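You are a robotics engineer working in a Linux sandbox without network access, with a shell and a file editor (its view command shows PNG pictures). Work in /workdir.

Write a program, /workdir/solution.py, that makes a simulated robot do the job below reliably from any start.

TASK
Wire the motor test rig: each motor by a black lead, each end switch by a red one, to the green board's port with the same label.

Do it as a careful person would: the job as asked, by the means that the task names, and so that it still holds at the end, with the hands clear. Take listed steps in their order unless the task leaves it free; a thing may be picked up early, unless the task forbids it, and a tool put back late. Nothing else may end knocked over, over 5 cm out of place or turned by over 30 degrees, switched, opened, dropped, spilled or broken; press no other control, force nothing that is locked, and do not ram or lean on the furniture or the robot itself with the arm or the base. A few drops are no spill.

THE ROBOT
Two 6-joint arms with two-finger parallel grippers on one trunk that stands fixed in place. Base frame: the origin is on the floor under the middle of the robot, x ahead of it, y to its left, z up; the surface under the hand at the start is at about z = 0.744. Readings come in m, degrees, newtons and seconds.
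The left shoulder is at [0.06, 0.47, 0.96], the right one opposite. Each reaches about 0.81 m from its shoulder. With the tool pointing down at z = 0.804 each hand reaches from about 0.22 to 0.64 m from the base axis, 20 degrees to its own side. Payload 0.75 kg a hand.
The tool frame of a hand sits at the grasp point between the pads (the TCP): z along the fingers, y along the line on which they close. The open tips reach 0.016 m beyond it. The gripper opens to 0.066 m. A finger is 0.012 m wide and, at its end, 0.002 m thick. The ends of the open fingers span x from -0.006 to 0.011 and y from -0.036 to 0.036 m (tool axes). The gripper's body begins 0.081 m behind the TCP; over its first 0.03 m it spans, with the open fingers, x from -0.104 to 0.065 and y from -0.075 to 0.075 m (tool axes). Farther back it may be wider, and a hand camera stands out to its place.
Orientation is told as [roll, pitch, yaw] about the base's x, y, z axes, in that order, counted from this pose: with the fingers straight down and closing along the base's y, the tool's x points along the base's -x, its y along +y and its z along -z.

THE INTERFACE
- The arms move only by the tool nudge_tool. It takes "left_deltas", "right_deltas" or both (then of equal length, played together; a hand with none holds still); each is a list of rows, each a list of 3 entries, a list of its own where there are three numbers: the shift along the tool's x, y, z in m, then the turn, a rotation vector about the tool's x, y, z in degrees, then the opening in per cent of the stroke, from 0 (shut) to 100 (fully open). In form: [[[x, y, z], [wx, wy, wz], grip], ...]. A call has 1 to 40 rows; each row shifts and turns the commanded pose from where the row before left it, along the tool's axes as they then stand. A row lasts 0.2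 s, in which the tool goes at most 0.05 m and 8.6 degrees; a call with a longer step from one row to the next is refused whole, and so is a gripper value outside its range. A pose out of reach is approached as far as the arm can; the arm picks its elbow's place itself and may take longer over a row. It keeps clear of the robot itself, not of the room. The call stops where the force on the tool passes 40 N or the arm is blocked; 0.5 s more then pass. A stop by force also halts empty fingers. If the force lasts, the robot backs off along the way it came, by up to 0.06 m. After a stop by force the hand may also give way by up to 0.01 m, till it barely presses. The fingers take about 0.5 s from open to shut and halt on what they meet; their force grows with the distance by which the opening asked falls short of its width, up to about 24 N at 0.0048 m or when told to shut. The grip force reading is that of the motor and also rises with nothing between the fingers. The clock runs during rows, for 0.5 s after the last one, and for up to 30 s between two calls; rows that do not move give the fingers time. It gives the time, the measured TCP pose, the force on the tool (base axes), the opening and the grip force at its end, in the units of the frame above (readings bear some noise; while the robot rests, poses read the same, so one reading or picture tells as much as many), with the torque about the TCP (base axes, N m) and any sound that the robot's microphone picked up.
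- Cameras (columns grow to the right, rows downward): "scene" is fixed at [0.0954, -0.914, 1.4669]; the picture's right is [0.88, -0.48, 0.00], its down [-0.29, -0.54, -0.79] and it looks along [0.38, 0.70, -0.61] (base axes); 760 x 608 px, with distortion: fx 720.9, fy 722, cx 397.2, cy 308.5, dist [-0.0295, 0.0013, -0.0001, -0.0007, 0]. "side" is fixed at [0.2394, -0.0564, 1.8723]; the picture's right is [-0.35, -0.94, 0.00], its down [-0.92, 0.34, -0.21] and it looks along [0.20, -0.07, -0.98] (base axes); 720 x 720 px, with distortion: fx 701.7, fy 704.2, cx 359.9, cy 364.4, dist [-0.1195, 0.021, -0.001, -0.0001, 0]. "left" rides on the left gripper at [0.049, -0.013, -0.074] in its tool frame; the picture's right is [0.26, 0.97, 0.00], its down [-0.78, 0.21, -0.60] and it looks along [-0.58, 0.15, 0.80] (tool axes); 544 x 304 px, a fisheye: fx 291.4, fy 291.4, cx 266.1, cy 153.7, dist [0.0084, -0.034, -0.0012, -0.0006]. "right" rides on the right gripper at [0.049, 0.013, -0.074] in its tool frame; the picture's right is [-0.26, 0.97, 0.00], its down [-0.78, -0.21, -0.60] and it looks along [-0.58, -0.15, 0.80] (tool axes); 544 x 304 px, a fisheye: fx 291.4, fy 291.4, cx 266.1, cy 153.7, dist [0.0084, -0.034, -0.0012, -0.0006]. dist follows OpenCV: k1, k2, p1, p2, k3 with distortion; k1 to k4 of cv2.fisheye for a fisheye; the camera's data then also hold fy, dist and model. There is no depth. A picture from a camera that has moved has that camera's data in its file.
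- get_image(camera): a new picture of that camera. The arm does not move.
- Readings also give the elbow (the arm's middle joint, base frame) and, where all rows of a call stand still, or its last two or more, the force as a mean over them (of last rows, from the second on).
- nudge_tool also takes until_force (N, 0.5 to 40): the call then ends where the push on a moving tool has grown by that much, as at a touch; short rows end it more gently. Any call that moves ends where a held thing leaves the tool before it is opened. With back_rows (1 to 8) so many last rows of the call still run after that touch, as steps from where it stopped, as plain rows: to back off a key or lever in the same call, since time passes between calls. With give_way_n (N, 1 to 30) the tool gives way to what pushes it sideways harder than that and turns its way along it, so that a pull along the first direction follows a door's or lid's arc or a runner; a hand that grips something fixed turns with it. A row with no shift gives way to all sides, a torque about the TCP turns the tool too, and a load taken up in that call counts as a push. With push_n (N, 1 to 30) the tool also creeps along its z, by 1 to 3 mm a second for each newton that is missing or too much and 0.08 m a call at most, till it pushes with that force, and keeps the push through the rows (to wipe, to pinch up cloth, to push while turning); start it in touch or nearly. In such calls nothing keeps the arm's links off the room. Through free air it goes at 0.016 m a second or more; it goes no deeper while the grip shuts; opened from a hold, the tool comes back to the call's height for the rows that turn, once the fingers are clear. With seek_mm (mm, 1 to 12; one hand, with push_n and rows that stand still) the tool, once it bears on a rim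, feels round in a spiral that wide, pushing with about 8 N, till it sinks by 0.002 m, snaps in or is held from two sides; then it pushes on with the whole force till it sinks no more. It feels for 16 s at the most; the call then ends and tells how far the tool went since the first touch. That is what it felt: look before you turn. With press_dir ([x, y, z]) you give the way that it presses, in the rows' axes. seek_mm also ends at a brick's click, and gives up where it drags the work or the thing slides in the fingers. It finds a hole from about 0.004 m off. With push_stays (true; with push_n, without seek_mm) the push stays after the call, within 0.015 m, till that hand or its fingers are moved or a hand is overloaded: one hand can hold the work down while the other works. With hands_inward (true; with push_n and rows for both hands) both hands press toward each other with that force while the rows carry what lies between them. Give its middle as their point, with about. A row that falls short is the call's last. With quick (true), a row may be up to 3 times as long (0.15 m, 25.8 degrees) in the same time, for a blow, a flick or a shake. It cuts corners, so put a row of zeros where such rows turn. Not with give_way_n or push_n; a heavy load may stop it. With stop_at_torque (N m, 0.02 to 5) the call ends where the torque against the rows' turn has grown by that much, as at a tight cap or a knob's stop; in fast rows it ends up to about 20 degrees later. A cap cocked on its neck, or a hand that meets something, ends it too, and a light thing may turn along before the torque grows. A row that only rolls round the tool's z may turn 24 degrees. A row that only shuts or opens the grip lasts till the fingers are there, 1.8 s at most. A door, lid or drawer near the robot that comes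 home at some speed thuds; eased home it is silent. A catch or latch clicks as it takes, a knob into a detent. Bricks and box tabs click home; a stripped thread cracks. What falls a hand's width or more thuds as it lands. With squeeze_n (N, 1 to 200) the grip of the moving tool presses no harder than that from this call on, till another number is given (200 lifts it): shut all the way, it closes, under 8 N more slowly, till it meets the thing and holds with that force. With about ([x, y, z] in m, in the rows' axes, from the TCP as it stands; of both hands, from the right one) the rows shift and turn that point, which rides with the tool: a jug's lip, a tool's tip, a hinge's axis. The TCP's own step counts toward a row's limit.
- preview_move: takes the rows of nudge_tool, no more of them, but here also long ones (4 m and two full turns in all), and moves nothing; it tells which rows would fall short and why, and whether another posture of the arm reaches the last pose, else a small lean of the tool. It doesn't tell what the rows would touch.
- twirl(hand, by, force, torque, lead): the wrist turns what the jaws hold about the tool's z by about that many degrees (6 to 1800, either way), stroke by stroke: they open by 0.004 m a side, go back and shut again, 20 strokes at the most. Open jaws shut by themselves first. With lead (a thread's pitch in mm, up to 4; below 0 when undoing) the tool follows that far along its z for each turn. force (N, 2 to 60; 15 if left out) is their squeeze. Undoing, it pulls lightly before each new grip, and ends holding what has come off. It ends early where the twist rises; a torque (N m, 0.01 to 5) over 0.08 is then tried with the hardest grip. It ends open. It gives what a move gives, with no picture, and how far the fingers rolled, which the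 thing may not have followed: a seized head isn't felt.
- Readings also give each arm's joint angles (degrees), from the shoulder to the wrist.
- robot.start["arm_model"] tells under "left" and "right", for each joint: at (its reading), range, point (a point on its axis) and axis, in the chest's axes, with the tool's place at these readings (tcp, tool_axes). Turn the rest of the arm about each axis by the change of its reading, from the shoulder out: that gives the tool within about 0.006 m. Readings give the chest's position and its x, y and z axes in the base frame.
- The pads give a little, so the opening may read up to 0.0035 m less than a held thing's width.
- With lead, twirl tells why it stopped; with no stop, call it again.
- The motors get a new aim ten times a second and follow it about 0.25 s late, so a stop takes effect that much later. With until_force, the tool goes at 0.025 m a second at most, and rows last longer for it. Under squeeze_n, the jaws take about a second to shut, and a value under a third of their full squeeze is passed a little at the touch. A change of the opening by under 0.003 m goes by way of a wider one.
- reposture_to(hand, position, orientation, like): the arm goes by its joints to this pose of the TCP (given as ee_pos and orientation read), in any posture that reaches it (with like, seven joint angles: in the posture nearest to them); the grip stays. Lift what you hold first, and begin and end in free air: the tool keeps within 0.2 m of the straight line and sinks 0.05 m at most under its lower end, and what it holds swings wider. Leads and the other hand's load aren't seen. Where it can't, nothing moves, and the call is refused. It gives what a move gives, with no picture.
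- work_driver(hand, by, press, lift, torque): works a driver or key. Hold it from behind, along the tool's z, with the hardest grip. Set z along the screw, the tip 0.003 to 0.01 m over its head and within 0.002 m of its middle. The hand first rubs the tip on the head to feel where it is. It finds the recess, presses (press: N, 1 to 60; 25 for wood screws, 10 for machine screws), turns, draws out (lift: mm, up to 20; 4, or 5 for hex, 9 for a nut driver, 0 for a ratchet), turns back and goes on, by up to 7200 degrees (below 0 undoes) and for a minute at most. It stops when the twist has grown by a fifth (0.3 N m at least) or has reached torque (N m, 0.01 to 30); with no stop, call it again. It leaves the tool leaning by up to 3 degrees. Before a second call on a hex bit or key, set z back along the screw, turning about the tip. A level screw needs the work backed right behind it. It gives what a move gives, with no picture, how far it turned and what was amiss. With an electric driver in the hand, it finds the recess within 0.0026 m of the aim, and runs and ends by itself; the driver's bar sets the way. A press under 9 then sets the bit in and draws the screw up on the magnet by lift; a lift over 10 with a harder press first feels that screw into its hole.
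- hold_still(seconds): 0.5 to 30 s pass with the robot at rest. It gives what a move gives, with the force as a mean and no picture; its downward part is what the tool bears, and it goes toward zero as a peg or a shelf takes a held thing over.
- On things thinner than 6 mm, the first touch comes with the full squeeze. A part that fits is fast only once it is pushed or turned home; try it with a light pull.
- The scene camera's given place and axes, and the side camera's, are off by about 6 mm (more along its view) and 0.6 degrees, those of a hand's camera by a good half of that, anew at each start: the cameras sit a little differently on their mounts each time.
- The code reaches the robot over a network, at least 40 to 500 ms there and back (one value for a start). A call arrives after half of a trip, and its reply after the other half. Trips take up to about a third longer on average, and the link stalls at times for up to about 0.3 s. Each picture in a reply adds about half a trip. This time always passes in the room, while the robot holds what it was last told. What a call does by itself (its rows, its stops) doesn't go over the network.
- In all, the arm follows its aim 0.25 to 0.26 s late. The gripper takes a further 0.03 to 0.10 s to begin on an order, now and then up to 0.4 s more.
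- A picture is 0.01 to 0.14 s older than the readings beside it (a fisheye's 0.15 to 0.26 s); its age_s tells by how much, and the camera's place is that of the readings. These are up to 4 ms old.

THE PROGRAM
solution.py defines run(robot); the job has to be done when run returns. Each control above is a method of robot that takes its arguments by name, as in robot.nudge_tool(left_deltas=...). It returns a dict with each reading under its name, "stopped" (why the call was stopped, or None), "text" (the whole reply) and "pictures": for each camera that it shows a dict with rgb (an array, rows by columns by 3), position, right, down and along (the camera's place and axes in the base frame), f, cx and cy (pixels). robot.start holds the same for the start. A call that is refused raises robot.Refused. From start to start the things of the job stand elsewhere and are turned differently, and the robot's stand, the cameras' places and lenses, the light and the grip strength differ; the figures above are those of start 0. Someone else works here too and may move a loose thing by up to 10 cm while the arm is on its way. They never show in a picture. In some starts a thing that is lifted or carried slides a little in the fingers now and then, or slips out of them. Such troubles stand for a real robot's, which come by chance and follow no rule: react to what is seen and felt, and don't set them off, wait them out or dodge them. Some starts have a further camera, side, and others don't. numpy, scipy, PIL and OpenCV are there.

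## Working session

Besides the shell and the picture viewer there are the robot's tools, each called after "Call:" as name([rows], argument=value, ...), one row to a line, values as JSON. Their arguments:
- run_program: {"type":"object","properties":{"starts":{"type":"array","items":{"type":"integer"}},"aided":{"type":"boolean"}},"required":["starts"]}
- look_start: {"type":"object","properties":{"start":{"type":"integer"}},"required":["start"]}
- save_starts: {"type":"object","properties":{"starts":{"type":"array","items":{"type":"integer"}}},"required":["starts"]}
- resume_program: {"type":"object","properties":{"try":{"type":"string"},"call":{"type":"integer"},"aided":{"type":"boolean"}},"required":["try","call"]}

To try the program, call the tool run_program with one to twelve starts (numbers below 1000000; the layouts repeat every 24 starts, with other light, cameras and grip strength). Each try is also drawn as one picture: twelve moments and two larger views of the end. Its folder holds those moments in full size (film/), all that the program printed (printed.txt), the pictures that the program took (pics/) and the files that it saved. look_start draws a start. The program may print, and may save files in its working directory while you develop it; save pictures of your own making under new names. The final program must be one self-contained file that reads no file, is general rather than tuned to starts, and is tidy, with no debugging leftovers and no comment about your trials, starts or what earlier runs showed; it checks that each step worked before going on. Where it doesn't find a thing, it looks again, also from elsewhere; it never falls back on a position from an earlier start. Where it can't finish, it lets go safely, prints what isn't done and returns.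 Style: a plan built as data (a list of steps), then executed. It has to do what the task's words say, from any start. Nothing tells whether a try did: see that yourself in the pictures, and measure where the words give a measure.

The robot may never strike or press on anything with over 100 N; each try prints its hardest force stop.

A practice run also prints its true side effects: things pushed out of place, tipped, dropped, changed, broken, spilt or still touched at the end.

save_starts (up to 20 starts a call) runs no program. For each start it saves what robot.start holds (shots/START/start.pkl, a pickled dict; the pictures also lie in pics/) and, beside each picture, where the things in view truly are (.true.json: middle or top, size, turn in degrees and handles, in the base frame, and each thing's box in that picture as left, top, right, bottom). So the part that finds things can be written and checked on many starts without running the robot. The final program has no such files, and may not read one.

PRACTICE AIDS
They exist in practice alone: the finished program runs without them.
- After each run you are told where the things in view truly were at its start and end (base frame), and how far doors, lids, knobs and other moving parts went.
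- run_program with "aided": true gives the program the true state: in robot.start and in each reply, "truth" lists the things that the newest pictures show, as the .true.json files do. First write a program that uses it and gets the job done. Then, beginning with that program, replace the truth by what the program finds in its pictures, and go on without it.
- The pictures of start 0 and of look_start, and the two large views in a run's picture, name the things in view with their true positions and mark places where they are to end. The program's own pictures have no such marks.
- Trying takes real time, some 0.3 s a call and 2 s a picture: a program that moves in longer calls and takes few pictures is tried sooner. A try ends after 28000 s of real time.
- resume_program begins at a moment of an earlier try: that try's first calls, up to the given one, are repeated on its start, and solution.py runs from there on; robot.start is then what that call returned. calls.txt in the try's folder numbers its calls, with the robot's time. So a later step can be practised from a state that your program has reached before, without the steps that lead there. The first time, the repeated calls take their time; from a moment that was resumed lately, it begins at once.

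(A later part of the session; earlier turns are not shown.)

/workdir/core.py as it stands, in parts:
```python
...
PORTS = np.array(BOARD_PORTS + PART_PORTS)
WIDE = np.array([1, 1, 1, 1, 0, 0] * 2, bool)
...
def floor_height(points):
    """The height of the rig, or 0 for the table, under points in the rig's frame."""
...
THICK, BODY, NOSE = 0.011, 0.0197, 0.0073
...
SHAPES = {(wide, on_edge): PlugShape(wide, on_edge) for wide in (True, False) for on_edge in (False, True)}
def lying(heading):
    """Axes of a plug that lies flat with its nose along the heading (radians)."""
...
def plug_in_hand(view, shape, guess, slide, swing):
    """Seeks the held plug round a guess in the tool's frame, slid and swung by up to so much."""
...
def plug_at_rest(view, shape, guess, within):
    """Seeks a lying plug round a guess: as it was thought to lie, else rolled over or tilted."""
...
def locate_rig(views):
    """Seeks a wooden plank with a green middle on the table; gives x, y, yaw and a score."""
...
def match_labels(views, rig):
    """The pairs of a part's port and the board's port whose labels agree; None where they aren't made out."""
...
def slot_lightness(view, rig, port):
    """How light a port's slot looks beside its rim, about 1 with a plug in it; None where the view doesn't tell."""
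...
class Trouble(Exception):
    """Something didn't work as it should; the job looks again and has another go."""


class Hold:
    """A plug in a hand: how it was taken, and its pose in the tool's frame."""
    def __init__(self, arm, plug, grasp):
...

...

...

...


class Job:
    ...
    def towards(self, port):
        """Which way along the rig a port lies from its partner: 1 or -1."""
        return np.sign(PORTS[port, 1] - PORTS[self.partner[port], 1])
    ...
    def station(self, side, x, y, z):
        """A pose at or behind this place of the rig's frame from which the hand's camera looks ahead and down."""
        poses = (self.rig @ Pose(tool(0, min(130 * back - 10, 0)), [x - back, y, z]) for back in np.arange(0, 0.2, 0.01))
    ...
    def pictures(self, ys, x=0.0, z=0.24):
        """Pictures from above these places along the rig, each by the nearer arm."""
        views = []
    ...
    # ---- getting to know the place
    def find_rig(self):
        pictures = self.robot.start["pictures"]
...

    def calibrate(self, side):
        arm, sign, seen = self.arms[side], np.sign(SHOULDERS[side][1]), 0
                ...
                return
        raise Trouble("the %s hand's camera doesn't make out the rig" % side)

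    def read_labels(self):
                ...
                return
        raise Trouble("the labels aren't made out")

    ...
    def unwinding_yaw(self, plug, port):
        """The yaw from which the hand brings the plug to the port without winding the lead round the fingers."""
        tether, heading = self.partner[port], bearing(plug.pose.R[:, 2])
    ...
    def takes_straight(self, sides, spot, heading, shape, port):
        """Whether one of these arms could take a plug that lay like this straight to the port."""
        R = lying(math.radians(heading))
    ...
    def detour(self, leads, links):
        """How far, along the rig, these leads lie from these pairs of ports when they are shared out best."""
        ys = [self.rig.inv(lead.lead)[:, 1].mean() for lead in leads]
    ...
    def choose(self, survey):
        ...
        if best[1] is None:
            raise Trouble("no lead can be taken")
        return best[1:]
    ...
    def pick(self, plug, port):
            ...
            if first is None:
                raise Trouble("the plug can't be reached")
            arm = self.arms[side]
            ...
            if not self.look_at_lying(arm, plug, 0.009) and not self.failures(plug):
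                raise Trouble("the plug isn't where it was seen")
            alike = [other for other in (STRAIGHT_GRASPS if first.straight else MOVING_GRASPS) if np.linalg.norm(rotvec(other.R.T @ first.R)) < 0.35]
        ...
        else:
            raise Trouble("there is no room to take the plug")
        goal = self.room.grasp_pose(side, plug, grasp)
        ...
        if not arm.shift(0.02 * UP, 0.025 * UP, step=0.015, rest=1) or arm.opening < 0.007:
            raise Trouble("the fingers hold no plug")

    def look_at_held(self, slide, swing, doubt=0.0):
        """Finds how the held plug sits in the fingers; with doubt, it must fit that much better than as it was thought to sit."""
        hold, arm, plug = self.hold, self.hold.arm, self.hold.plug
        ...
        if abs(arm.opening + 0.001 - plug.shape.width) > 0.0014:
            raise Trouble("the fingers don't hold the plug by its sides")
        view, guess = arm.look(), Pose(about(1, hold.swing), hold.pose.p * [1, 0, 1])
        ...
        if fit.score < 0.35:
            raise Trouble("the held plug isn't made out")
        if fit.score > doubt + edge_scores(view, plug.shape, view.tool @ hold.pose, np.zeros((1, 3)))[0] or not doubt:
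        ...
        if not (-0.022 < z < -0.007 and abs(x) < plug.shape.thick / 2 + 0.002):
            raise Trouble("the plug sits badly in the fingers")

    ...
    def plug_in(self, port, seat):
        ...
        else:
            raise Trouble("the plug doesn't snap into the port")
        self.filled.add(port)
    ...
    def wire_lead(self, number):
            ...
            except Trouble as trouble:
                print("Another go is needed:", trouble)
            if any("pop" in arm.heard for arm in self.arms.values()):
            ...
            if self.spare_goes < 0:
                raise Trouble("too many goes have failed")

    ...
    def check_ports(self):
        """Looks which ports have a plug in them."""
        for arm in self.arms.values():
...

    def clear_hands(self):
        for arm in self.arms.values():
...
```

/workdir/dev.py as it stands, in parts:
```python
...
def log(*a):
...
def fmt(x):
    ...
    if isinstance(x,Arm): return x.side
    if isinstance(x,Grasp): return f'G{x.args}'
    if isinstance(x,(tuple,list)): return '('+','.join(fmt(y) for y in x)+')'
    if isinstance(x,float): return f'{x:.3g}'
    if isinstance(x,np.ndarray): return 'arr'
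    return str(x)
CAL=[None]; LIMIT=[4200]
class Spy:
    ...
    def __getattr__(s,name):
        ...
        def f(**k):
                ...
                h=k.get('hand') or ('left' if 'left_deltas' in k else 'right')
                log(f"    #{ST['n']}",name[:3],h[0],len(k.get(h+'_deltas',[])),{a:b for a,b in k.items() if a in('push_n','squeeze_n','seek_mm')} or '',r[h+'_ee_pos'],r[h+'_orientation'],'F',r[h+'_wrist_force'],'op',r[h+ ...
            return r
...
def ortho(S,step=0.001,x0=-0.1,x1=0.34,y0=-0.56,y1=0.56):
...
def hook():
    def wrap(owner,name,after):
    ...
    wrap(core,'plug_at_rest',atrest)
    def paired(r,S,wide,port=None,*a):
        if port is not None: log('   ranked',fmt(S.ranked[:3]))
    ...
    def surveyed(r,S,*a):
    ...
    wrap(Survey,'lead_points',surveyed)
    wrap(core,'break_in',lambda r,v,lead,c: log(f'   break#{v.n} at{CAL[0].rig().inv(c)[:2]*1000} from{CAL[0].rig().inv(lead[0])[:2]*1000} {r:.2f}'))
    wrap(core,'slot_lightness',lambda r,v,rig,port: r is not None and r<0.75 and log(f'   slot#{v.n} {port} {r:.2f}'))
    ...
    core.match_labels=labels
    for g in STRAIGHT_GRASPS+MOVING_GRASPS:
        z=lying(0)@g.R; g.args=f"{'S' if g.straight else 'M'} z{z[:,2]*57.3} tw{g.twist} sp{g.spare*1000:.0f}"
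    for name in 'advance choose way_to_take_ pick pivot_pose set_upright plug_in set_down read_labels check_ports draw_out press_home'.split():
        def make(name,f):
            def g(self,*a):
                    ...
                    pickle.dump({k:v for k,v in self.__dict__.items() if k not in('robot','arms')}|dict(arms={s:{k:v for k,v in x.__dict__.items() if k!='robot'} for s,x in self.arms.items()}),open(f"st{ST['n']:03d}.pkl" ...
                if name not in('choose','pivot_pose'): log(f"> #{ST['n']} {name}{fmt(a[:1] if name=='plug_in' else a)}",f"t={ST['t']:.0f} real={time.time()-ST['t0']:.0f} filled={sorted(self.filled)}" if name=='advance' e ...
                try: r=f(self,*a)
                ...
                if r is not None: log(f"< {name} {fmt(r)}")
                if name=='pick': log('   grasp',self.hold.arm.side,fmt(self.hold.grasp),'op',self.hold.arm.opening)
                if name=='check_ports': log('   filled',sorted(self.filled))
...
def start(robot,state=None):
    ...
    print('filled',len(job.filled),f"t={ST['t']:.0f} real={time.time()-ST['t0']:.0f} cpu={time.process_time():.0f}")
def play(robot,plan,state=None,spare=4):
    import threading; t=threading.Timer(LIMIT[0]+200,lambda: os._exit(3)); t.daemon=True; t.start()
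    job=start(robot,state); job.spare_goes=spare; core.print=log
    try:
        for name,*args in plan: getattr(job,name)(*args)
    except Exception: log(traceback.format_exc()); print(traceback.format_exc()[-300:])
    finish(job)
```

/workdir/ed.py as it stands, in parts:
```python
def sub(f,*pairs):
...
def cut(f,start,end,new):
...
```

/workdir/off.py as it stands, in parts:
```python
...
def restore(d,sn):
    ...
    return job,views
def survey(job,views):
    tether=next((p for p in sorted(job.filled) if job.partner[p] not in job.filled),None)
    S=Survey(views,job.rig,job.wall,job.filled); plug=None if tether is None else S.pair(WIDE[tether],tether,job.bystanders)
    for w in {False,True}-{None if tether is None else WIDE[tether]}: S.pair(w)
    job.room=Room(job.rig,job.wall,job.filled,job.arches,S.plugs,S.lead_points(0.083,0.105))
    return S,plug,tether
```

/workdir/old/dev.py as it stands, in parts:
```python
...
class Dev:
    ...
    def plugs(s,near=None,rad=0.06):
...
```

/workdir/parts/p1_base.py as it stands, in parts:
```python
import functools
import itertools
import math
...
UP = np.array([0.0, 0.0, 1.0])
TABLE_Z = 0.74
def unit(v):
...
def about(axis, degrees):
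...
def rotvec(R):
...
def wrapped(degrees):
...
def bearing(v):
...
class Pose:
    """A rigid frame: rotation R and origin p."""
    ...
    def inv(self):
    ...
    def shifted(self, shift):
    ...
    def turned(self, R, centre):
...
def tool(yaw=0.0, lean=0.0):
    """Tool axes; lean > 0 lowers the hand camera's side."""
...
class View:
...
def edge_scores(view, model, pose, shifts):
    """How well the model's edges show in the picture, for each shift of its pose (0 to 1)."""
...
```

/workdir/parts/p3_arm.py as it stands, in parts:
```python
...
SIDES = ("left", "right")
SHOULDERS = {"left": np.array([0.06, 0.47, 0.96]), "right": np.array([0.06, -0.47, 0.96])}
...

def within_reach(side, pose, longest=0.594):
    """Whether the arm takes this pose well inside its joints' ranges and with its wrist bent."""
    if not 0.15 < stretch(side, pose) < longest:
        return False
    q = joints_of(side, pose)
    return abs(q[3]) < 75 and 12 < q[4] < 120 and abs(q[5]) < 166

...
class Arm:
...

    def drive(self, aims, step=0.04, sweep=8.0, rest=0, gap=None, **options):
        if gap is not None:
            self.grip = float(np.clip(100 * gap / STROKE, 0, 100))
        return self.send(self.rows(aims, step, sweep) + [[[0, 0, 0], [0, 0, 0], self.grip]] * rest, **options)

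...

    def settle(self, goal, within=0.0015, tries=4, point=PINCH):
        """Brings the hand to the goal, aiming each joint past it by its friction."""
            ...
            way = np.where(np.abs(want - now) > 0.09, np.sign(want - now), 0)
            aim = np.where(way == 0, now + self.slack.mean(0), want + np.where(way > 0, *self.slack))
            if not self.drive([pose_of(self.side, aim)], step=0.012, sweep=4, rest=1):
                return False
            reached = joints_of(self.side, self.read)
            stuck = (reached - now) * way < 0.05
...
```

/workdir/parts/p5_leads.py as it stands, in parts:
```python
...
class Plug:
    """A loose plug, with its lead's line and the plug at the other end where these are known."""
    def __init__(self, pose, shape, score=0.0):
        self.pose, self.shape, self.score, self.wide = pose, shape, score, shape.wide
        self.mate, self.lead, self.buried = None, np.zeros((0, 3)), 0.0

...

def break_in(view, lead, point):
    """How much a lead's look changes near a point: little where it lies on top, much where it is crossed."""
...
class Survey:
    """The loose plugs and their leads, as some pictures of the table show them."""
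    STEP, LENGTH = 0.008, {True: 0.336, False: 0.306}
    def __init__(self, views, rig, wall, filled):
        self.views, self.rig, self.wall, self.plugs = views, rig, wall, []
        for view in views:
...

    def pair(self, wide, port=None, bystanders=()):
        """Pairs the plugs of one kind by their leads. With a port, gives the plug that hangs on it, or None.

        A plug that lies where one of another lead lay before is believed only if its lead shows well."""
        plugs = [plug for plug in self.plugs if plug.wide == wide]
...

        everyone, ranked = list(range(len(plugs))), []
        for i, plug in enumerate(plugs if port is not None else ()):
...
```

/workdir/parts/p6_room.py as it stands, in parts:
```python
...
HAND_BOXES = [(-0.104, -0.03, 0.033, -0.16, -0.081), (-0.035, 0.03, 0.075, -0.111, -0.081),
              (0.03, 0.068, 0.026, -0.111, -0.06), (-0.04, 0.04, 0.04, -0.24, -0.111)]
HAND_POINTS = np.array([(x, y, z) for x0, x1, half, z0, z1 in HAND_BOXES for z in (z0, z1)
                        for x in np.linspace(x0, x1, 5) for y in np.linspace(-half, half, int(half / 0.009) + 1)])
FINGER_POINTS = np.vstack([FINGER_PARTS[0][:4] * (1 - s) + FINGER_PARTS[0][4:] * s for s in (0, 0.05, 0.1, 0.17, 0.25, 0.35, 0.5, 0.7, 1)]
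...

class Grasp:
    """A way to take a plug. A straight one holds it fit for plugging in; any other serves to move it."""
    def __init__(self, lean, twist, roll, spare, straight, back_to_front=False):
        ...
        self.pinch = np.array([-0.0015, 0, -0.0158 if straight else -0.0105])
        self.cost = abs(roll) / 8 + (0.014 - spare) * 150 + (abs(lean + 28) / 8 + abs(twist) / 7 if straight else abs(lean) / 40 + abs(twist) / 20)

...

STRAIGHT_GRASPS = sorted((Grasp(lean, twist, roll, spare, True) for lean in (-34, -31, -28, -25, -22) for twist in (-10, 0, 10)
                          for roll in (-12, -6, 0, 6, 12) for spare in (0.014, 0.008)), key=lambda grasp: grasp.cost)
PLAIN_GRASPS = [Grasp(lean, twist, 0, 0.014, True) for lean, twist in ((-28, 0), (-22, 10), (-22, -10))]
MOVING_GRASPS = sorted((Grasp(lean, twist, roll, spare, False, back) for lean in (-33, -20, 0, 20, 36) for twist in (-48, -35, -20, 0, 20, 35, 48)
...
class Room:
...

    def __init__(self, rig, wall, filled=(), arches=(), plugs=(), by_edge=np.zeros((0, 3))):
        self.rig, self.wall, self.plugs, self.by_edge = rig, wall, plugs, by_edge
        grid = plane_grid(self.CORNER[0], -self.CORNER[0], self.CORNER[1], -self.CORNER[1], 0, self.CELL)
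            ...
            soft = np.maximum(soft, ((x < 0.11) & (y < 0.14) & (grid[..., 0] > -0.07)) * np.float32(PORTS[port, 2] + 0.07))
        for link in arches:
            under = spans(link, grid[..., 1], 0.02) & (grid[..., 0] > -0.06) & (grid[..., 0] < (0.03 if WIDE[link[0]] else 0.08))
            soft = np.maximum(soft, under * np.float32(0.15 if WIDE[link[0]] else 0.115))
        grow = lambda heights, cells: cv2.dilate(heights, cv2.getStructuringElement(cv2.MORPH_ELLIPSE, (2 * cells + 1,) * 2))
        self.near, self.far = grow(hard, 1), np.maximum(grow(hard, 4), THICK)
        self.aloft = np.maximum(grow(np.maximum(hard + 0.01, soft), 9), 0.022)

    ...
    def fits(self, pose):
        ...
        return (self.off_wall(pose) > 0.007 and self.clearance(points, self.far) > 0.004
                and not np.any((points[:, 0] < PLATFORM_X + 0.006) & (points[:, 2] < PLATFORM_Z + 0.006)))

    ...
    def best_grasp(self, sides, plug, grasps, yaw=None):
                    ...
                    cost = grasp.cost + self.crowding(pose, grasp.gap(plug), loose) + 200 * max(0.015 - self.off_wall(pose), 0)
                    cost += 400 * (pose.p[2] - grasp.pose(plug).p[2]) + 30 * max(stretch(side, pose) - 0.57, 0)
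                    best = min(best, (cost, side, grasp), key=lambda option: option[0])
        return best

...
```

View /workdir/v/t.png

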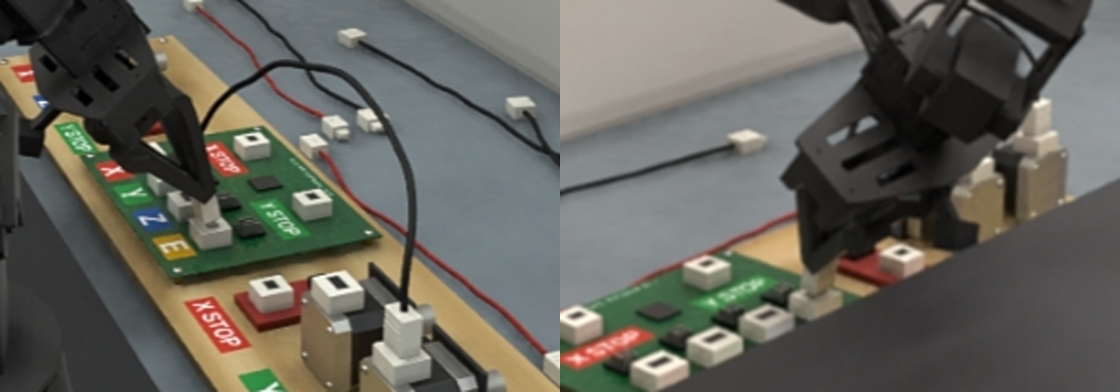

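```bash
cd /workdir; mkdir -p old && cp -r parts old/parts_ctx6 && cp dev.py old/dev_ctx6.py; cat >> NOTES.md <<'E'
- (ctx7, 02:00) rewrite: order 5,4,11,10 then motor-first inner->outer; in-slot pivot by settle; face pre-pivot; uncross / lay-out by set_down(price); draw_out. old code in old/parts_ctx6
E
python3 - <<'E'
from ed import *
sub('parts/p3_arm.py',
'''def within_reach(side, pose, longest=0.594):
    """Whether the arm takes this pose well inside its joints' ranges and with its wrist bent."""
    if not 0.15 < stretch(side, pose) < longest:
        return False
    q = joints_of(side, pose)
    return abs(q[3]) < 75 and''','''def within_reach(side, pose, twist=75):
    """Whether the arm takes this pose with its wrist bent and its forearm twisted by no more than so much."""
    if not 0.15 < stretch(side, pose) < 0.594:
        return False
    q = joints_of(side, pose)
    return abs(q[3]) < twist and''',
'''    def settle(self, goal, within=0.0015, tries=4, point=PINCH):''','''    def settle(self, goal, within=0.0015, tries=4, point=PINCH, step=0.012):''',
'''            aim = np.where(way == 0, now + self.slack.mean(0), want + np.where(way > 0, *self.slack))
            if not self.drive([pose_of(self.side, aim)], step=0.012, sweep=4, rest=1):
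                return False
''','''            lead = np.where(way == 0, self.slack.mean(0), np.where(way > 0, *self.slack))
            aim = np.where(way == 0, now, want) + lead
            taut = self.rows([pose_of(self.side, now + lead)], 0.02, 6)
            if not self.send(taut + self.rows([pose_of(self.side, aim)], step, 4) + self.resting(1)):
                return False
''',
'''    def drive(self, aims''','''    def resting(self, count):
        return [[[0, 0, 0], [0, 0, 0], self.grip]] * count

    def drive(self, aims''',
'''self.rows(aims, step, sweep) + [[[0, 0, 0], [0, 0, 0], self.grip]] * rest, **options)''','''self.rows(aims, step, sweep) + self.resting(rest), **options)''')

sub('parts/p5_leads.py',
'''    """A loose plug, with its lead's line and the plug at the other end where these are known."""''','''    """A loose plug, with its lead's line and the plug or the port at the other end where these are known."""''',
'''self.mate, self.lead, self.buried = None, np.zeros((0, 3)), 0.0''','''self.mate, self.tether, self.lead = None, None, np.zeros((0, 3))''',
'''    def pair(self, wide, port=None, bystanders=()):
        """Pairs the plugs of one kind by their leads. With a port, gives the plug that hangs on it, or None.

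        A plug that lies where one of another lead lay before is believed only if its lead shows well."""''',
'''    def pair(self, wide, tethers, bystanders):
        """Pairs the plugs of one kind by their leads, with each other and with the ports that hold a lead's one end.

        Each such port comes with the way along the rig that its lead should take. A plug that lies
        where one of another lead lay before is believed to hang on a port only if its lead shows well."""''')
cut('parts/p5_leads.py','        everyone, ranked = list(range','', '''        hung = {(port, None): (-7, None) for port in tethers}
        for port, (i, plug) in itertools.product(tethers, enumerate(plugs)):
            if np.linalg.norm(plug.root - self.rig(PORTS[port])) < self.LENGTH[wide] + 0.02:
                lines, _, scores = self.trace(plug, port)
                doubt = 12 * any(np.linalg.norm(plug.middle - spot) < 0.008 for spot in bystanders)
                doubt += 2 * (tethers[port] * (self.rig.inv(plug.middle)[1] - PORTS[port, 1]) < 0)
                hung[port, i] = max(scores.max() / 2, alone[i]) + 0.05 * scores.max() - doubt, lines[scores.argmax()]
        choices = itertools.product(*([i for other, i in hung if other == port] for port in tethers))
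        choices = [choice for choice in choices if all(i is None or choice.count(i) == 1 for i in choice)]
        rest = lambda choice: match(tuple(i for i in range(len(plugs)) if i not in choice))
        choice = max(choices, key=lambda choice: rest(choice)[0] + sum(hung[key][0] for key in zip(tethers, choice)))
        for port, i in zip(tethers, choice):
            if i is not None:
                plugs[i].tether, plugs[i].lead = port, hung[port, i][1]
        for pair in rest(choice)[1]:
            for i, j in (pair, pair[::-1]):
                plugs[i].mate, plugs[i].lead = plugs[j], ways[i, j] if links[i, j] >= links[j, i] else ways[j, i][::-1]

    def hanging_on(self, port):
        return next((plug for plug in self.plugs if plug.tether == port), None)

    def leads(self):
        """One plug of each lead that is loose at both ends."""
        return [plug for i, plug in enumerate(self.plugs) if plug.mate not in self.plugs[:i] and plug.tether is None]

    def crossings(self, plug):
        """Where a plug's lead meets another loose one: the point and a plug of that one."""
        line = finely(plug.lead)
        for other in self.leads():
            if other not in (plug, plug.mate):
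                gaps = gaps_between(line, finely(other.lead))
                for _ in range(3):
                    if gaps.min() < 0.002:
                        point = np.r_[line[gaps.argmin(), :2], TABLE_Z + 0.005]
                        gaps[np.linalg.norm((line - point)[:, :2], axis=1) < 0.06] = 1
                        yield point, other

    def plugs_on(self, plug):
        """The plugs of other loose leads that lie on this plug's lead."""
        for other in self.plugs:
            if other not in (plug, plug.mate) and other.tether is None:
                _, y, z = other.pose.inv(finely(plug.lead)).T
                if np.any((np.abs(y) < other.shape.width / 2 - 0.002) & (z > -BODY) & (z < 0.003)):
                    yield other
''')
sub('parts/p5_leads.py','''def break_in(view''','''def gaps_between(line, other):
    """How far each point of a line is from another line, seen from above."""
    return np.linalg.norm(line[:, None, :2] - other[:, :2], axis=2).min(1)


def break_in(view''')

sub('parts/p6_room.py',
'''for x0, x1, half, z0, z1 in HAND_BOXES for z in (z0, z1)
''','''for x0, x1, half, z0, z1 in HAND_BOXES for z in np.linspace(z0, z1, 9 if x0 > 0 else 2)
''',
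'''(0.03, 0.068, 0.026''','''(0.03, 0.065, 0.026''',
'''abs(lean + 28) / 8''','''abs(lean + 29) / 8''',
'''for lean in (-34, -31, -28, -25, -22)''','''for lean in (-35, -32, -29, -26, -23)''',
'''((-28, 0), (-22, 10), (-22, -10))''','''((-29, 0), (-26, 10), (-26, -10))''',
'''plugs=(), by_edge=np.zeros((0, 3))):
        self.rig, self.wall, self.plugs, self.by_edge = rig, wall, plugs, by_edge''','''plugs=()):
        self.rig, self.wall, self.plugs = rig, wall, plugs''',
'''        for link in arches:
            under = spans(link, grid[..., 1], 0.02) & (grid[..., 0] > -0.06) & (grid[..., 0] < (0.03 if WIDE[link[0]] else 0.08))
            soft = np.maximum(soft, under * np.float32(0.15 if WIDE[link[0]] else 0.115))
''','''        self.wiring = np.max([np.zeros_like(soft)] + [dome(link, grid) for link in arches], 0).astype(np.float32)
''',
'''np.maximum(hard + 0.01, soft), 9)''','''np.maximum(np.maximum(hard, self.wiring) + 0.01, soft), 9)''',
'''class Grasp:''','''def dome(link, grid):
    """The heights within which the lead between two ports stands, whichever way it leans."""
    a, b = PORTS[list(link)] + BODY * UP
    share = (grid - a)[..., :2] @ (b - a)[:2] / np.sum((b - a)[:2] ** 2)
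    chord = a + share[..., None] * (b - a)
    inside = 0.08 ** 2 * (1 - ((share - 0.5) / 0.6) ** 2) - np.sum((grid - chord)[..., :2] ** 2, -1)
    return np.where(inside > 0, chord[..., 2] + np.sqrt(np.abs(inside)), 0)


class Grasp:''',
'''+ 30 * max(stretch(side, pose) - 0.57, 0)
''','''+ 30 * max(stretch(side, pose) - 0.57, 0)
                    cost += 60 * max(-self.clearance(pose(HAND_POINTS), self.wiring), 0)
''',
'''(points[:, 0] < PLATFORM_X + 0.006) & (points[:, 2] < PLATFORM_Z + 0.006)''','''(points[:, 0] < PLATFORM_X + 0.005) & (points[:, 2] < PLATFORM_Z + 0.005)''')
E
cat > parts/p7_job.py <<'E'
# ---------------------------------------------------------------- the job
STEEPEST = 33  # degrees off upright at which a plug's tip still catches in a slot
REACH = {wide: length - 0.065 for wide, length in Survey.LENGTH.items()}  # of a half-wired lead over the table
NO_LOAD = np.zeros((0, 3))


class Trouble(Exception):
    """Something didn't work as it should; the job looks again and has another go."""


def swing_of(held):
    """The angle between the fingers and a plug with this pose in the tool's frame."""
    return math.degrees(math.atan2(held.R[0, 2], held.R[2, 2]))


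def held_at(swing, depth=0.016):
    return Pose(about(1, swing), PINCH + about(1, swing) @ [0, 0, depth])


def swung(held, swing):
    return held.turned(about(1, swing - swing_of(held)), PINCH - [0, 0, 0.004])


class Hold:
    """A plug in a hand: how it was taken, and its pose in the tool's frame."""
    def __init__(self, arm, plug, twist):
        self.arm, self.plug, self.taken = arm, plug, arm.pose
        self.pose, self.heading = arm.pose.inv @ plug.pose, bearing(plug.pose.R[:, 2]) + twist

    @property
    def load(self):
        return self.pose(self.plug.shape.points)

    @property
    def tip(self):
        return self.pose([0, 0, NOSE])


class Job:
    def __init__(self, robot):
        self.robot, self.calibration = robot, Calibration(0, 0, 0)
        self.arms = {side: Arm(robot, side, self.calibration) for side in SIDES}
        self.parked = dict.fromkeys(SIDES, False)
        self.wall, self.room, self.hold = 0.3, None, None
        self.links, self.partner, self.wanted, self.filled = [], {}, [], set()
        self.bystanders, self.shunned, self.tally, self.goes_left = [], [], collections.Counter(), 60

    @property
    def rig(self):
        return self.calibration.rig()

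    @property
    def arches(self):
        return [link for link in self.links if self.filled.issuperset(link)]

    def towards(self, port):
        """Which way along the rig a port lies from its partner: 1 or -1."""
        return np.sign(PORTS[port, 1] - PORTS[self.partner[port], 1])

    # ---- moving about
    def travel(self, arm, goal, gap=None):
        for other in self.arms.values():
            if other is not arm and not self.parked[other.side]:
                self.park(other)
        self.parked[arm.side] = False
        self.move(arm, goal, gap)

    def move(self, arm, goal, gap=None):
        arm.anchor()
        load = self.hold.load if self.hold and self.hold.arm is arm else NO_LOAD
        if not arm.go(*self.room.way(arm, goal, load), gap=gap, rest=1):
            raise Trouble(arm.reply["stopped"])

    def park(self, arm):
        self.move(arm, Pose(tool(), SHOULDERS[arm.side] * [0, 1.1, 0] + [0.28, 0, 1.05]), gap=STROKE)
        self.parked[arm.side] = True

    def station(self, side, x, y, z):
        """A pose at or behind this place of the rig's frame from which the hand's camera looks ahead and down."""
        poses = (self.rig @ Pose(tool(0, min(130 * back - 10, 0)), [x - back, y, z]) for back in np.arange(0, 0.2, 0.01))
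        return next((pose for pose in poses if within_reach(side, pose)), None)

    def pictures(self, ys, x=0.0, z=0.24):
        """Pictures from above these places along the rig, each by the nearer arm."""
        views = []
        for side in sorted(SIDES, key=lambda side: self.parked[side]):
            sign, arm = np.sign(SHOULDERS[side][1]), self.arms[side]
            for y in sorted(ys, key=lambda y: sign * y):
                pose = self.station(side, x, y, z)
                if pose and sign * self.rig([0, y, 0])[1] >= 0:
                    self.travel(arm, pose, gap=STROKE)
                    views.append(arm.look())
        return views

    def look_closely(self, point):
        options = [(cost + 2 * self.parked[side], arm, pose) for side, arm in self.arms.items()
                   for cost, pose in self.room.viewpoints(arm, point, 0.12)]
        if options:
            _, arm, pose = min(options, key=lambda option: option[0])
            self.travel(arm, pose, gap=STROKE)
            return arm.look()

    # ---- getting to know the place
    def find_rig(self):
        pictures = self.robot.start["pictures"]
        for arm in self.arms.values():
            arm.find_mount(pictures[arm.side])
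        x, y, yaw, score = locate_rig([View(picture) for picture in pictures.values()])
        self.calibration.x[:3] = x, y, yaw
        self.room = Room(self.rig, self.wall)
        for arm in self.arms.values():
            self.park(arm)

    def calibrate(self, side):
        arm, sign, seen = self.arms[side], np.sign(SHOULDERS[side][1]), 0
        for yaw, lean, x, z in ((0, 0, -0.04, 0.24), (70, -15, 0, 0.18), (-70, -15, 0, 0.18), (0, 0, -0.06, 0.2), (-40, 0, -0.04, 0.26), (40, 0, -0.04, 0.16)):
            poses = (self.rig @ Pose(tool(sign * yaw, lean), [x, sign * y, z]) for y in np.arange(0.1, 0.5, 0.01))
            self.travel(arm, next(pose for pose in poses if sign * pose.p[1] > 0.05 and within_reach(side, pose)), gap=STROKE)
            seen += arm.look().rig is not None
            if seen == 3:
                return
        raise Trouble("the %s hand's camera doesn't make out the rig" % side)

    def read_labels(self):
        views = []
        for ys in ((-0.18, 0.18), (-0.27, -0.06, 0.06, 0.27)):
            views += self.pictures(ys, x=-0.06)
            self.links = match_labels(views, self.rig)
            if self.links:
                self.partner = {a: b for link in self.links for a, b in (link, link[::-1])}
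                return
        raise Trouble("the labels aren't made out")

    def survey(self, port):
        """Looks over the table, from more places where plugs are missing, above all the one for this port."""
        views, tethers = [], {other: -self.towards(other) for other in self.filled if self.partner[other] not in self.filled}
        for count, x, z in ((8, 0.0, 0.24), (7, 0.06, 0.21), (5, -0.08, 0.24)):
            views += self.pictures((np.arange(count) - (count - 1) / 2) * 0.135, x, z)
            self.wall = find_wall(views[:8], self.rig)
            survey = Survey(views, self.rig, self.wall, self.filled)
            for wide in (False, True):
                survey.pair(wide, {other: way for other, way in tethers.items() if WIDE[other] == wide}, self.bystanders)
            self.room = Room(self.rig, self.wall, self.filled, self.arches, survey.plugs)
            if self.partner[port] in tethers:
                if survey.hanging_on(self.partner[port]):
                    break
            elif count < 8 or len(survey.plugs) + len(self.filled) >= len(PORTS):
                break
        return survey

    def lead_on_top(self, survey, plug):
        """A plug of the lead that most surely lies on this plug's lead, and how surely, from 0 to 1."""
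        signs = [(0.0, None)] + [(0.4, other) for other in survey.plugs_on(plug)]
        for point, other in survey.crossings(plug):
            view = next((view for spot, view in survey.close_views if np.linalg.norm(spot - point) < 0.02), None)
            view = view or self.look_closely(point) or survey.best_views(point)[0]
            survey.close_views.append((point, view))
            lower = np.nan_to_num(break_in(view, plug.lead, point) - break_in(view, other.lead, point))
            signs.append((min(lower / 0.25, 1), other))
        return max(signs, key=lambda sign: sign[0])[::-1]

    def check_ports(self):
        """Looks which ports have a plug in them."""
        for arm in self.arms.values():
            arm.heard = ""
        signs = {port: [] for port in self.filled}
        for ys in ((-0.25, -0.13, -0.04, 0.04, 0.13, 0.25), (-0.29, -0.2, -0.09, 0, 0.09, 0.2, 0.29)):
            for view in self.pictures(ys, x=-0.04, z=0.2):
                for port, seen in signs.items():
                    lightness = slot_lightness(view, self.rig, port)
                    seen += [] if lightness is None else [lightness]
            if all(signs.values()):
                break
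        self.filled = {port for port, seen in signs.items() if not seen or np.mean(seen) > 0.55}

    # ---- the hand's poses at a port: it leans over the near side, where no lead can loop round it
    def hand_at(self, tip, lean, held):
        """The hand's pose that brings the tip of a plug which is held like this to a point in the rig's frame."""
        return self.rig @ Pose(tool(0, lean - swing_of(held)), tip) @ Pose(p=[0, 0, -NOSE]) @ held.inv

    def doorway(self, port):
        """A high and a low point on the tip's way down to a port, on the near side of any wiring there."""
        roofed = any(port not in link and self.filled.intersection(link) and spans(link, PORTS[port, 1], 0.03) for link in self.links)
        return PORTS[port] + ([(-0.04, 0, 0.1), (-0.04, 0, 0.035)] if roofed else [(-0.015, 0, 0.05), (-0.015, 0, 0.03)])

    def leans(self, side, port, held):
        """The leans, rising, at which this arm can bring such a plug's tip into the port, and the lean for pressing it home."""
        def takes(tip, lean, held):
            pose = self.hand_at(tip, lean, held)
            return within_reach(side, pose, 125) and self.calibration.joints(side, pose)[4] > 9 and self.room.fits(pose)

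        tips = np.vstack([self.doorway(port), PORTS[port] + [(-0.01, 0, 0.005), (0, 0, -0.002)]])
        leans = [lean for lean in range(10, 43, 2) if lean < max(swing_of(held) + 1, 11) and all(takes(tip, lean, held) for tip in tips)]
        leans = [lean for i, lean in enumerate(leans) if lean == leans[0] + 2 * i]
        last = max((lean for lean in leans if lean <= 36 and takes(PORTS[port] - NOSE * UP, lean, swung(held, lean))), default=None)
        return (leans, last) if last else ([], None)

    def pluggers(self, port):
        """The arms that can plug into the port."""
        leans = {side: max(self.leans(side, port, held_at(62))[0], default=0) for side in SIDES}
        return [side for side in SIDES if leans[side] >= max(min(max(leans.values()), 34), 10)]

    # ---- choosing
    def unwinding_yaw(self, plug, port):
        """The yaw from which the hand brings the plug to the port without winding the lead round the fingers."""
        chord = bearing(plug.middle - (plug.lead[-1] if plug.tether is None else self.rig(PORTS[plug.tether])))
        return chord + wrapped(bearing(plug.pose.R[:, 2]) - chord) - 180 * self.towards(port)

    def failures(self, plug):
        return sum(np.linalg.norm(plug.middle - spot) < 0.015 for spot in self.shunned)

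    def way_to_take(self, plug, port):
        """The cost, side and grasp for getting this plug on its way to the port, or without a port for moving it."""
        straight = (np.inf, None, None)
        if port is not None and not plug.shape.on_edge:
            cost, side, grasp = self.room.best_grasp(self.pluggers(port), plug, STRAIGHT_GRASPS, self.unwinding_yaw(plug, port))
            straight = (cost + 3 * self.failures(plug), side, grasp)
        if straight[0] < 5:
            return straight
        cost, side, grasp = self.room.best_grasp(SIDES, plug, MOVING_GRASPS)
        return min(straight, (cost + 6, side, grasp), key=lambda option: option[0])

    def takes_straight(self, sides, spot, heading, wide, port):
        """Whether one of these arms could take a plug that lay like this straight to the port."""
        R = lying(math.radians(heading))
        ghost = Plug(Pose(R, spot + 0.01 * R[:, 2]), SHAPES[wide, False])
        ghost.lead = [spot - 0.3 * R[:, 2]]
        poses = ((side, self.room.grasp_pose(side, ghost, grasp)) for side in sides for grasp in PLAIN_GRASPS)
        return any(pose and abs(yaw_of(side, pose) - self.unwinding_yaw(ghost, port)) < 180 for side, pose in poses)

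    def natural_port(self, plug):
        """The free port that a loose plug would best go to."""
        y, tail = self.rig.inv([plug.middle, plug.lead[-1]])[:, 1]
        ports = [port for port in self.partner if WIDE[port] == plug.wide and port not in self.filled]
        return min(ports, key=lambda port: abs(y - 1.4 * PORTS[port, 1]) + (self.towards(port) * (y - tail) < 0))

    def detour(self, leads, links):
        """How far, along the rig, these leads lie from these pairs of ports when they are shared out best."""
        ys = [self.rig.inv(lead.lead)[:, 1].mean() for lead in leads]
        ys += [np.nan] * (len(links) - len(ys))
        return min(np.nansum([abs(y - 1.6 * PORTS[list(link), 1].mean()) for y, link in zip(order, links)]) for order in itertools.permutations(ys, len(links)))

    def tail_cost(self, plug, port, tail):
        """How badly the lead's other end comes to lie once the plug is in the port: slack, or close to the plank."""
        at, (head, tail) = PORTS[port, :2], self.rig.inv([plug.middle, tail])[:, :2]
        gap, reach = np.linalg.norm(tail - at), REACH[plug.wide]
        track = np.linspace(tail, head, 60)
        along = track[np.argmax(np.linalg.norm(track - at, axis=1) <= max(reach, np.linalg.norm(head - at) + 1e-6))]
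        x = (along[0] + at[0] + (tail - at)[0] * min(reach / gap, 1)) / 2
        return max(reach - 0.01 - gap, 0) / 0.01 + max(0.135 - x, 0) / 0.01

    def choose(self, survey, port):
        """The loose plug to begin this port's lead with, and a plug of any lead that lies on that one."""
        wide, link = WIDE[port], next(link for link in self.links if port in link)
        leads = [lead for lead in survey.leads() if lead.wide == wide]
        links = [other for other in self.links if WIDE[other[0]] == wide and not self.filled.intersection(other)]
        options, best = [], (np.inf, None, None)
        for plug in (plug for plug in survey.plugs if plug.wide == wide and plug.tether is None):
            detour = self.detour([lead for lead in leads if lead not in (plug, plug.mate)], [other for other in links if other != link])
            cost = (detour + self.detour([plug], [link]) - self.detour(leads, links)) / 0.04 + 10 * (plug.mate is None) + 3 * self.failures(plug)
            cost += 40 * (unit(plug.middle - plug.lead[-1])[1] * self.towards(port) < -0.3)
            options.append((cost + min(self.tail_cost(plug, port, plug.lead[-1]), 4), plug))
        for cost, plug in sorted(options, key=lambda option: option[0]):
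            cost += self.way_to_take(plug, port)[0] if cost < best[0] else 0
            if cost < best[0]:
                top, sureness = self.lead_on_top(survey, plug)
                best = min(best, (cost + 10 * sureness, plug, top if sureness > 0.2 else None), key=lambda option: option[0])
        if best[1] is None:
            raise Trouble("no lead can be taken")
        return best[1:]

    def uncrossing(self, top, plug):
        """The end of the upper lead to move off the plug's lead, and the price of each spot for it."""
        under = finely(np.vstack([plug.middle, plug.lead] + ([plug.mate.middle] if plug.mate else [])), 0.004)

        def price(end, spot):
            gap = gaps_between(finely(np.vstack([spot, end.lead[-len(end.lead) // 4:]]), 0.004), under).min()
            slack = Survey.LENGTH[end.wide] - np.linalg.norm(spot - end.lead[-1])
            return 40 * (gap < 0.004) + 12 * max(1 - gap / 0.035, 0) + max(slack, 0) / 0.01

        def cost(end):
            spots = (self.rig([x, y, 0]) for x, y in self.spots(end))
            return self.way_to_take(end, None)[0] + 3 * self.failures(end) + min(price(end, spot) + np.linalg.norm(spot - end.middle) / 0.08 for spot in spots)

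        end = min(filter(None, (top, top.mate)), key=cost)
        return end, functools.partial(price, end)

    def next_move(self, survey, port):
        """The plug to take next and the port it is meant for; with a price of spots where it is only to be laid elsewhere."""
        plug, top = self.choose(survey, port)
        if top and self.tally["uncrossed", port] < 4:
            self.tally["uncrossed", port] += 1
            end, price = self.uncrossing(top, plug)
            return end, self.natural_port(end), price
        if plug.mate and self.tail_cost(plug, port, plug.mate.middle) > 2.5 and self.tally["laid out", port] < 2:
            self.tally["laid out", port] += 1
            slack = lambda spot: max(Survey.LENGTH[plug.wide] - np.linalg.norm(spot - plug.middle), 0)
            return plug.mate, self.partner[port], lambda spot: 2 * self.tail_cost(plug, port, spot) + slack(spot) / 0.01
        return plug, port, None

    # ---- handling a plug
    def look_at_lying(self, arm, plug, within):
        fit = plug_at_rest(arm.look(), plug.shape, plug.pose, within)
        if fit.score > 0.5:
            plug.pose, plug.shape = fit.pose, fit.model
        return fit.score > 0.5

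    def pick(self, plug, port):
        """Takes the plug after two closer looks; tells whether it is held fit for plugging into the port."""
        for _ in range(3):
            _, side, first = self.way_to_take(plug, port)
            if first is None:
                raise Trouble("the plug can't be reached")
            arm = self.arms[side]
            self.travel(arm, first.pose(plug).shifted(0.06 * UP), gap=0.045)
            if not self.look_at_lying(arm, plug, 0.009) and not self.failures(plug):
                raise Trouble("the plug isn't where it was seen")
            alike = [other for other in (STRAIGHT_GRASPS if first.straight else MOVING_GRASPS) if np.linalg.norm(rotvec(other.R.T @ first.R)) < 0.35]
            grasp = self.room.best_grasp([side], plug, alike, yaw_of(side, arm.pose))[2]
            if grasp:
                break
        else:
            raise Trouble("there is no room to take the plug")
        goal = self.room.grasp_pose(side, plug, grasp)
        arm.settle(goal.shifted(0.02 * UP), tries=1)
        self.look_at_lying(arm, plug, 0.003)
        arm.grip = 100 * grasp.gap(plug) / STROKE
        self.grip(arm, plug, self.room.grasp_pose(side, plug, grasp) or goal, grasp.twist)
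        return grasp.straight and not plug.shape.on_edge

    def grip(self, arm, plug, pose, twist):
        """Shuts the fingers at that pose and lifts the plug; their opening tells how it lies between them."""
        if not arm.settle(pose):
            raise Trouble(arm.reply["stopped"])
        arm.go(gap=0, rest=4)
        self.hold = Hold(arm, plug, twist)
        if not arm.shift(0.02 * UP, 0.025 * UP, step=0.015, rest=1) or arm.opening < 0.007:
            raise Trouble("the fingers hold no plug")
        plug.shape = min((SHAPES[plug.wide, on_edge] for on_edge in (False, True)), key=lambda shape: abs(arm.opening + 0.001 - shape.width))

    def look_at_held(self, slide, swing, doubt=0.0):
        """Finds how the held plug sits in the fingers; with doubt, it must fit that much better than as it was thought to sit."""
        hold, arm, plug = self.hold, self.hold.arm, self.hold.plug
        if abs(arm.opening + 0.001 - plug.shape.width) > 0.0014:
            raise Trouble("the fingers don't hold the plug by its sides")
        view, guess = arm.look(), Pose(about(1, swing_of(hold.pose)), hold.pose.p * [1, 0, 1])
        fit = plug_in_hand(view, plug.shape, guess, slide, swing)
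        if fit.score < 0.5:
            fit = max(fit, plug_in_hand(view, plug.shape, guess, 0.008, 24), key=lambda other: other.score - 0.06 * (other is not fit))
        if fit.score < 0.35 and not doubt:
            raise Trouble("the held plug isn't made out")
        if not doubt or fit.score > doubt + edge_scores(view, plug.shape, view.tool @ hold.pose, np.zeros((1, 3)))[0]:
            hold.pose = view.tool.inv @ fit.pose
        x, _, z = hold.pose.inv(PINCH)
        if not (-0.023 < z < -0.007 and abs(x) < plug.shape.thick / 2 + 0.002):
            raise Trouble("the plug sits badly in the fingers")

    def let_go(self, gap, away):
        arm, self.hold = self.hold.arm, None
        arm.go(gap=gap, rest=3, squeeze_n=200)
        arm.shift(0.02 * away, 0.03 * away, step=0.015, rest=1)

    @contextlib.contextmanager
    def before_port(self, arm, port, held, gap=None):
        """Brings the hand down to a port's doorway, leaning it on the way, and afterwards out by the same way."""
        (high, low), (leans, _) = self.doorway(port), self.leans(arm.side, port, held)
        if not leans:
            raise Trouble("the port is out of the arm's reach")
        way = [self.hand_at(high, lean, held) for lean in leans] + [self.hand_at(low, leans[-1], held)]
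        self.travel(arm, way[0], gap)
        try:
            if not arm.go(*way[1:], step=0.025, rest=1):
                raise Trouble(arm.reply["stopped"])
            yield
        finally:
            arm.anchor()
            arm.go(*way[::-1], step=0.025)

    def pivot(self, tip, lean, end_tip, end_lean, swing):
        """Sets the plug's tip down at a point, where it catches, and swings the plug about it between the eased fingers."""
        hold, arm = self.hold, self.hold.arm
        above = np.r_[tip[:2], tip[2] + 0.0055 + max(floor_height(tip - [0.008, 0, 0]) - tip[2] - 0.002, 0)]
        arm.settle(self.hand_at(above + [-0.008, 0, 0.002], lean, hold.pose), tries=1)
        arm.settle(self.hand_at(above, lean, hold.pose), tries=1)
        arm.look()
        arm.settle(self.hand_at(above - 0.001 * UP, lean, hold.pose), within=0.001, tries=2, point=hold.tip)
        arm.settle(self.hand_at(tip, lean, hold.pose), within=0.001, tries=3, point=hold.tip, step=0.003)
        arm.go(squeeze_n=5, rest=2)
        hold.pose = swung(hold.pose, swing)
        arm.settle(self.hand_at(end_tip, end_lean, hold.pose), tries=3, step=0.002)
        arm.go(squeeze_n=200, rest=3)

    def plug_in(self, port):
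        """Sets the held plug upright in the port's slot, if need be first against the socket's back, and pushes it till it snaps."""
        hold, arm, slot = self.hold, self.hold.arm, PORTS[port]
        self.look_at_held(0.0036, 8)
        with self.before_port(arm, port, hold.pose):
            self.look_at_held(0.0012, 4, doubt=0.12)
            for _ in range(4):
                (leans, last), snaps = self.leans(arm.side, port, hold.pose), arm.heard.count("snap")
                if leans and swing_of(hold.pose) - leans[-1] < STEEPEST:
                    self.pivot(slot - 0.002 * UP, leans[-1], slot - 0.005 * UP, last, last)
                    arm.go(rest=5, push_n=14, seek_mm=4, press_dir=(-UP @ arm.aim.R).tolist())
                elif leans and floor_height(slot + [0.02, 0, 0]) < slot[2] - 0.005:
                    self.pivot(slot + [0.0145, 0, -0.007], leans[-1], slot + [0.0115, 0, -0.007], last, last + 12)
                else:
                    raise Trouble("the plug lies too flat in the fingers")
                if arm.heard.count("snap") > snaps:
                    self.filled.add(port)
                    self.room = Room(self.rig, self.wall, self.filled, self.arches)
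                    return self.let_go(hold.plug.shape.width + 0.01, -arm.pose.R[:, 2])
                arm.shift(0.015 * UP + 0.003 * self.rig.R[:, 0], 0.02 * UP, step=0.01, rest=1)
                arm.anchor()
                self.look_at_held(0.0048, 16)
            raise Trouble("the plug doesn't snap into the port")

    def draw_out(self, port):
        """Takes a plug out of its port again, to lay its lead out afresh; gives the price of each spot for it."""
        sides, shape = self.pluggers(port), SHAPES[WIDE[port], False]
        if not sides:
            raise Trouble("the port is out of reach")
        arm, lean = self.arms[sides[0]], self.leans(sides[0], port, held_at(62))[1]
        held = held_at(lean, 0.011)
        seated = lambda back: self.hand_at(PORTS[port] - NOSE * UP, lean, held) @ Pose(p=[0, 0, -back])
        with self.before_port(arm, port, held, gap=shape.width + 0.012):
            arm.settle(seated(0.025), tries=2)
            arm.look()
            self.grip(arm, Plug(seated(0) @ held, shape), seated(0), 0)
            self.filled.discard(port)
        self.hold.taken, self.hold.heading = Pose(self.rig.R @ tool(0, -28), self.hold.taken.p), 180
        far = self.rig([0.22, PORTS[port, 1] + 0.2 * self.towards(port), 0])
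        return lambda spot: np.linalg.norm(spot - far) / 0.015

    def spots(self, plug):
        """Places in the rig's frame where a plug may be laid."""
        ys = self.rig.inv(plug.middle)[1] + np.arange(-0.3, 0.31, 0.025)
        return [(x, y) for x in np.arange(0.125, self.wall - 0.05, 0.02) for y in ys if abs(y) < 0.5]

    def set_down(self, port, price):
        """Lays the held plug flat on a free and cheap spot, if possible so that it can be taken straight to the port."""
        hold, arm, plug = self.hold, self.hold.arm, self.hold.plug
        loose, sides, options = self.room.loose_points(plug), self.pluggers(port), []
        for x, y in self.spots(plug):
            spot = self.rig([x, y, THICK / 2])
            cost = np.linalg.norm(spot - plug.middle) / 0.08 + max((plug.middle - spot) @ plug.pose.R[:, 2], 0) / 0.04 + price(spot)
            for points, fine, near in zip(loose, (8, 3), (0.04, 0.028)):
                cost += fine * (np.linalg.norm(points - spot, axis=1).min(initial=1) < near)
            cost += 3 * any(np.linalg.norm(spot - other) < 0.03 for other in self.shunned)
            if plug.tether is not None:
                gap = np.linalg.norm(PORTS[plug.tether, :2] - [x, y]) - REACH[plug.wide]
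                cost += max(gap - 0.025, 0) / 0.004 + max(-gap - 0.02, 0) / 0.015
            chord = bearing(spot - plug.lead[-1]) if len(plug.lead) else 70 * self.towards(port)
            options += [(cost + abs(spin) / 50 + abs(wrapped(hold.heading + spin - chord)) / 30, spot, spin) for spin in range(-140, 141, 20)]
        best, rolls = (np.inf, hold.taken.shifted(0.01 * UP), hold.heading), (45, -45) if plug.shape.on_edge else (0,)
        for (cost, spot, spin), roll in itertools.product(sorted(options, key=lambda option: option[0]), rolls):
            if cost > best[0]:
                break
            heading = hold.heading + spin
            R = about(2, heading) @ about(0, roll) @ about(2, -hold.heading) @ hold.taken.R
            goal = Pose(R, spot - R @ PINCH)
            goal = goal.shifted((TABLE_Z + 0.0015 - goal(np.vstack([hold.load, finger_points(0.03)]))[:, 2].min()) * UP)
            if within_reach(arm.side, goal) and self.room.fits(goal) and abs(yaw_of(arm.side, goal) - yaw_of(arm.side, hold.taken) - spin) < 180:
                missed = sum(not self.takes_straight(sides, spot, heading + off, plug.wide, port) for off in (-17, 0, 17))
                cost += missed * (3 + 6 * abs(self.rig.inv(spot)[1] - PORTS[port, 1])) + 60 * max(-self.room.clearance(goal(HAND_POINTS), self.room.wiring), 0)
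                best = min(best, (cost, goal, heading), key=lambda option: option[0])
        _, goal, heading = best
        high = 0.11 if plug.tether is None else 0.03
        above = goal.shifted(high * (UP - 0.4 * lying(math.radians(heading))[:, 2]))
        try:
            arm.anchor()
            arm.shift(max(TABLE_Z + high - arm.pose(PINCH)[2], 0) * UP)
            self.travel(arm, above if self.room.fits(above) else goal.shifted(high * UP))
            arm.go(goal.shifted(0.015 * UP), step=0.02, rest=1)
            arm.settle(goal, tries=2)
        finally:
            self.let_go(0.036, UP)

    # ---- the steps of the plan
    def advance(self, port):
        """One go at filling a port: its plug is plugged in, or a plug is laid where it serves better."""
        survey, tether, price = self.survey(port), self.partner[port], None
        if tether in self.filled:
            self.tally["tries", port] += 1
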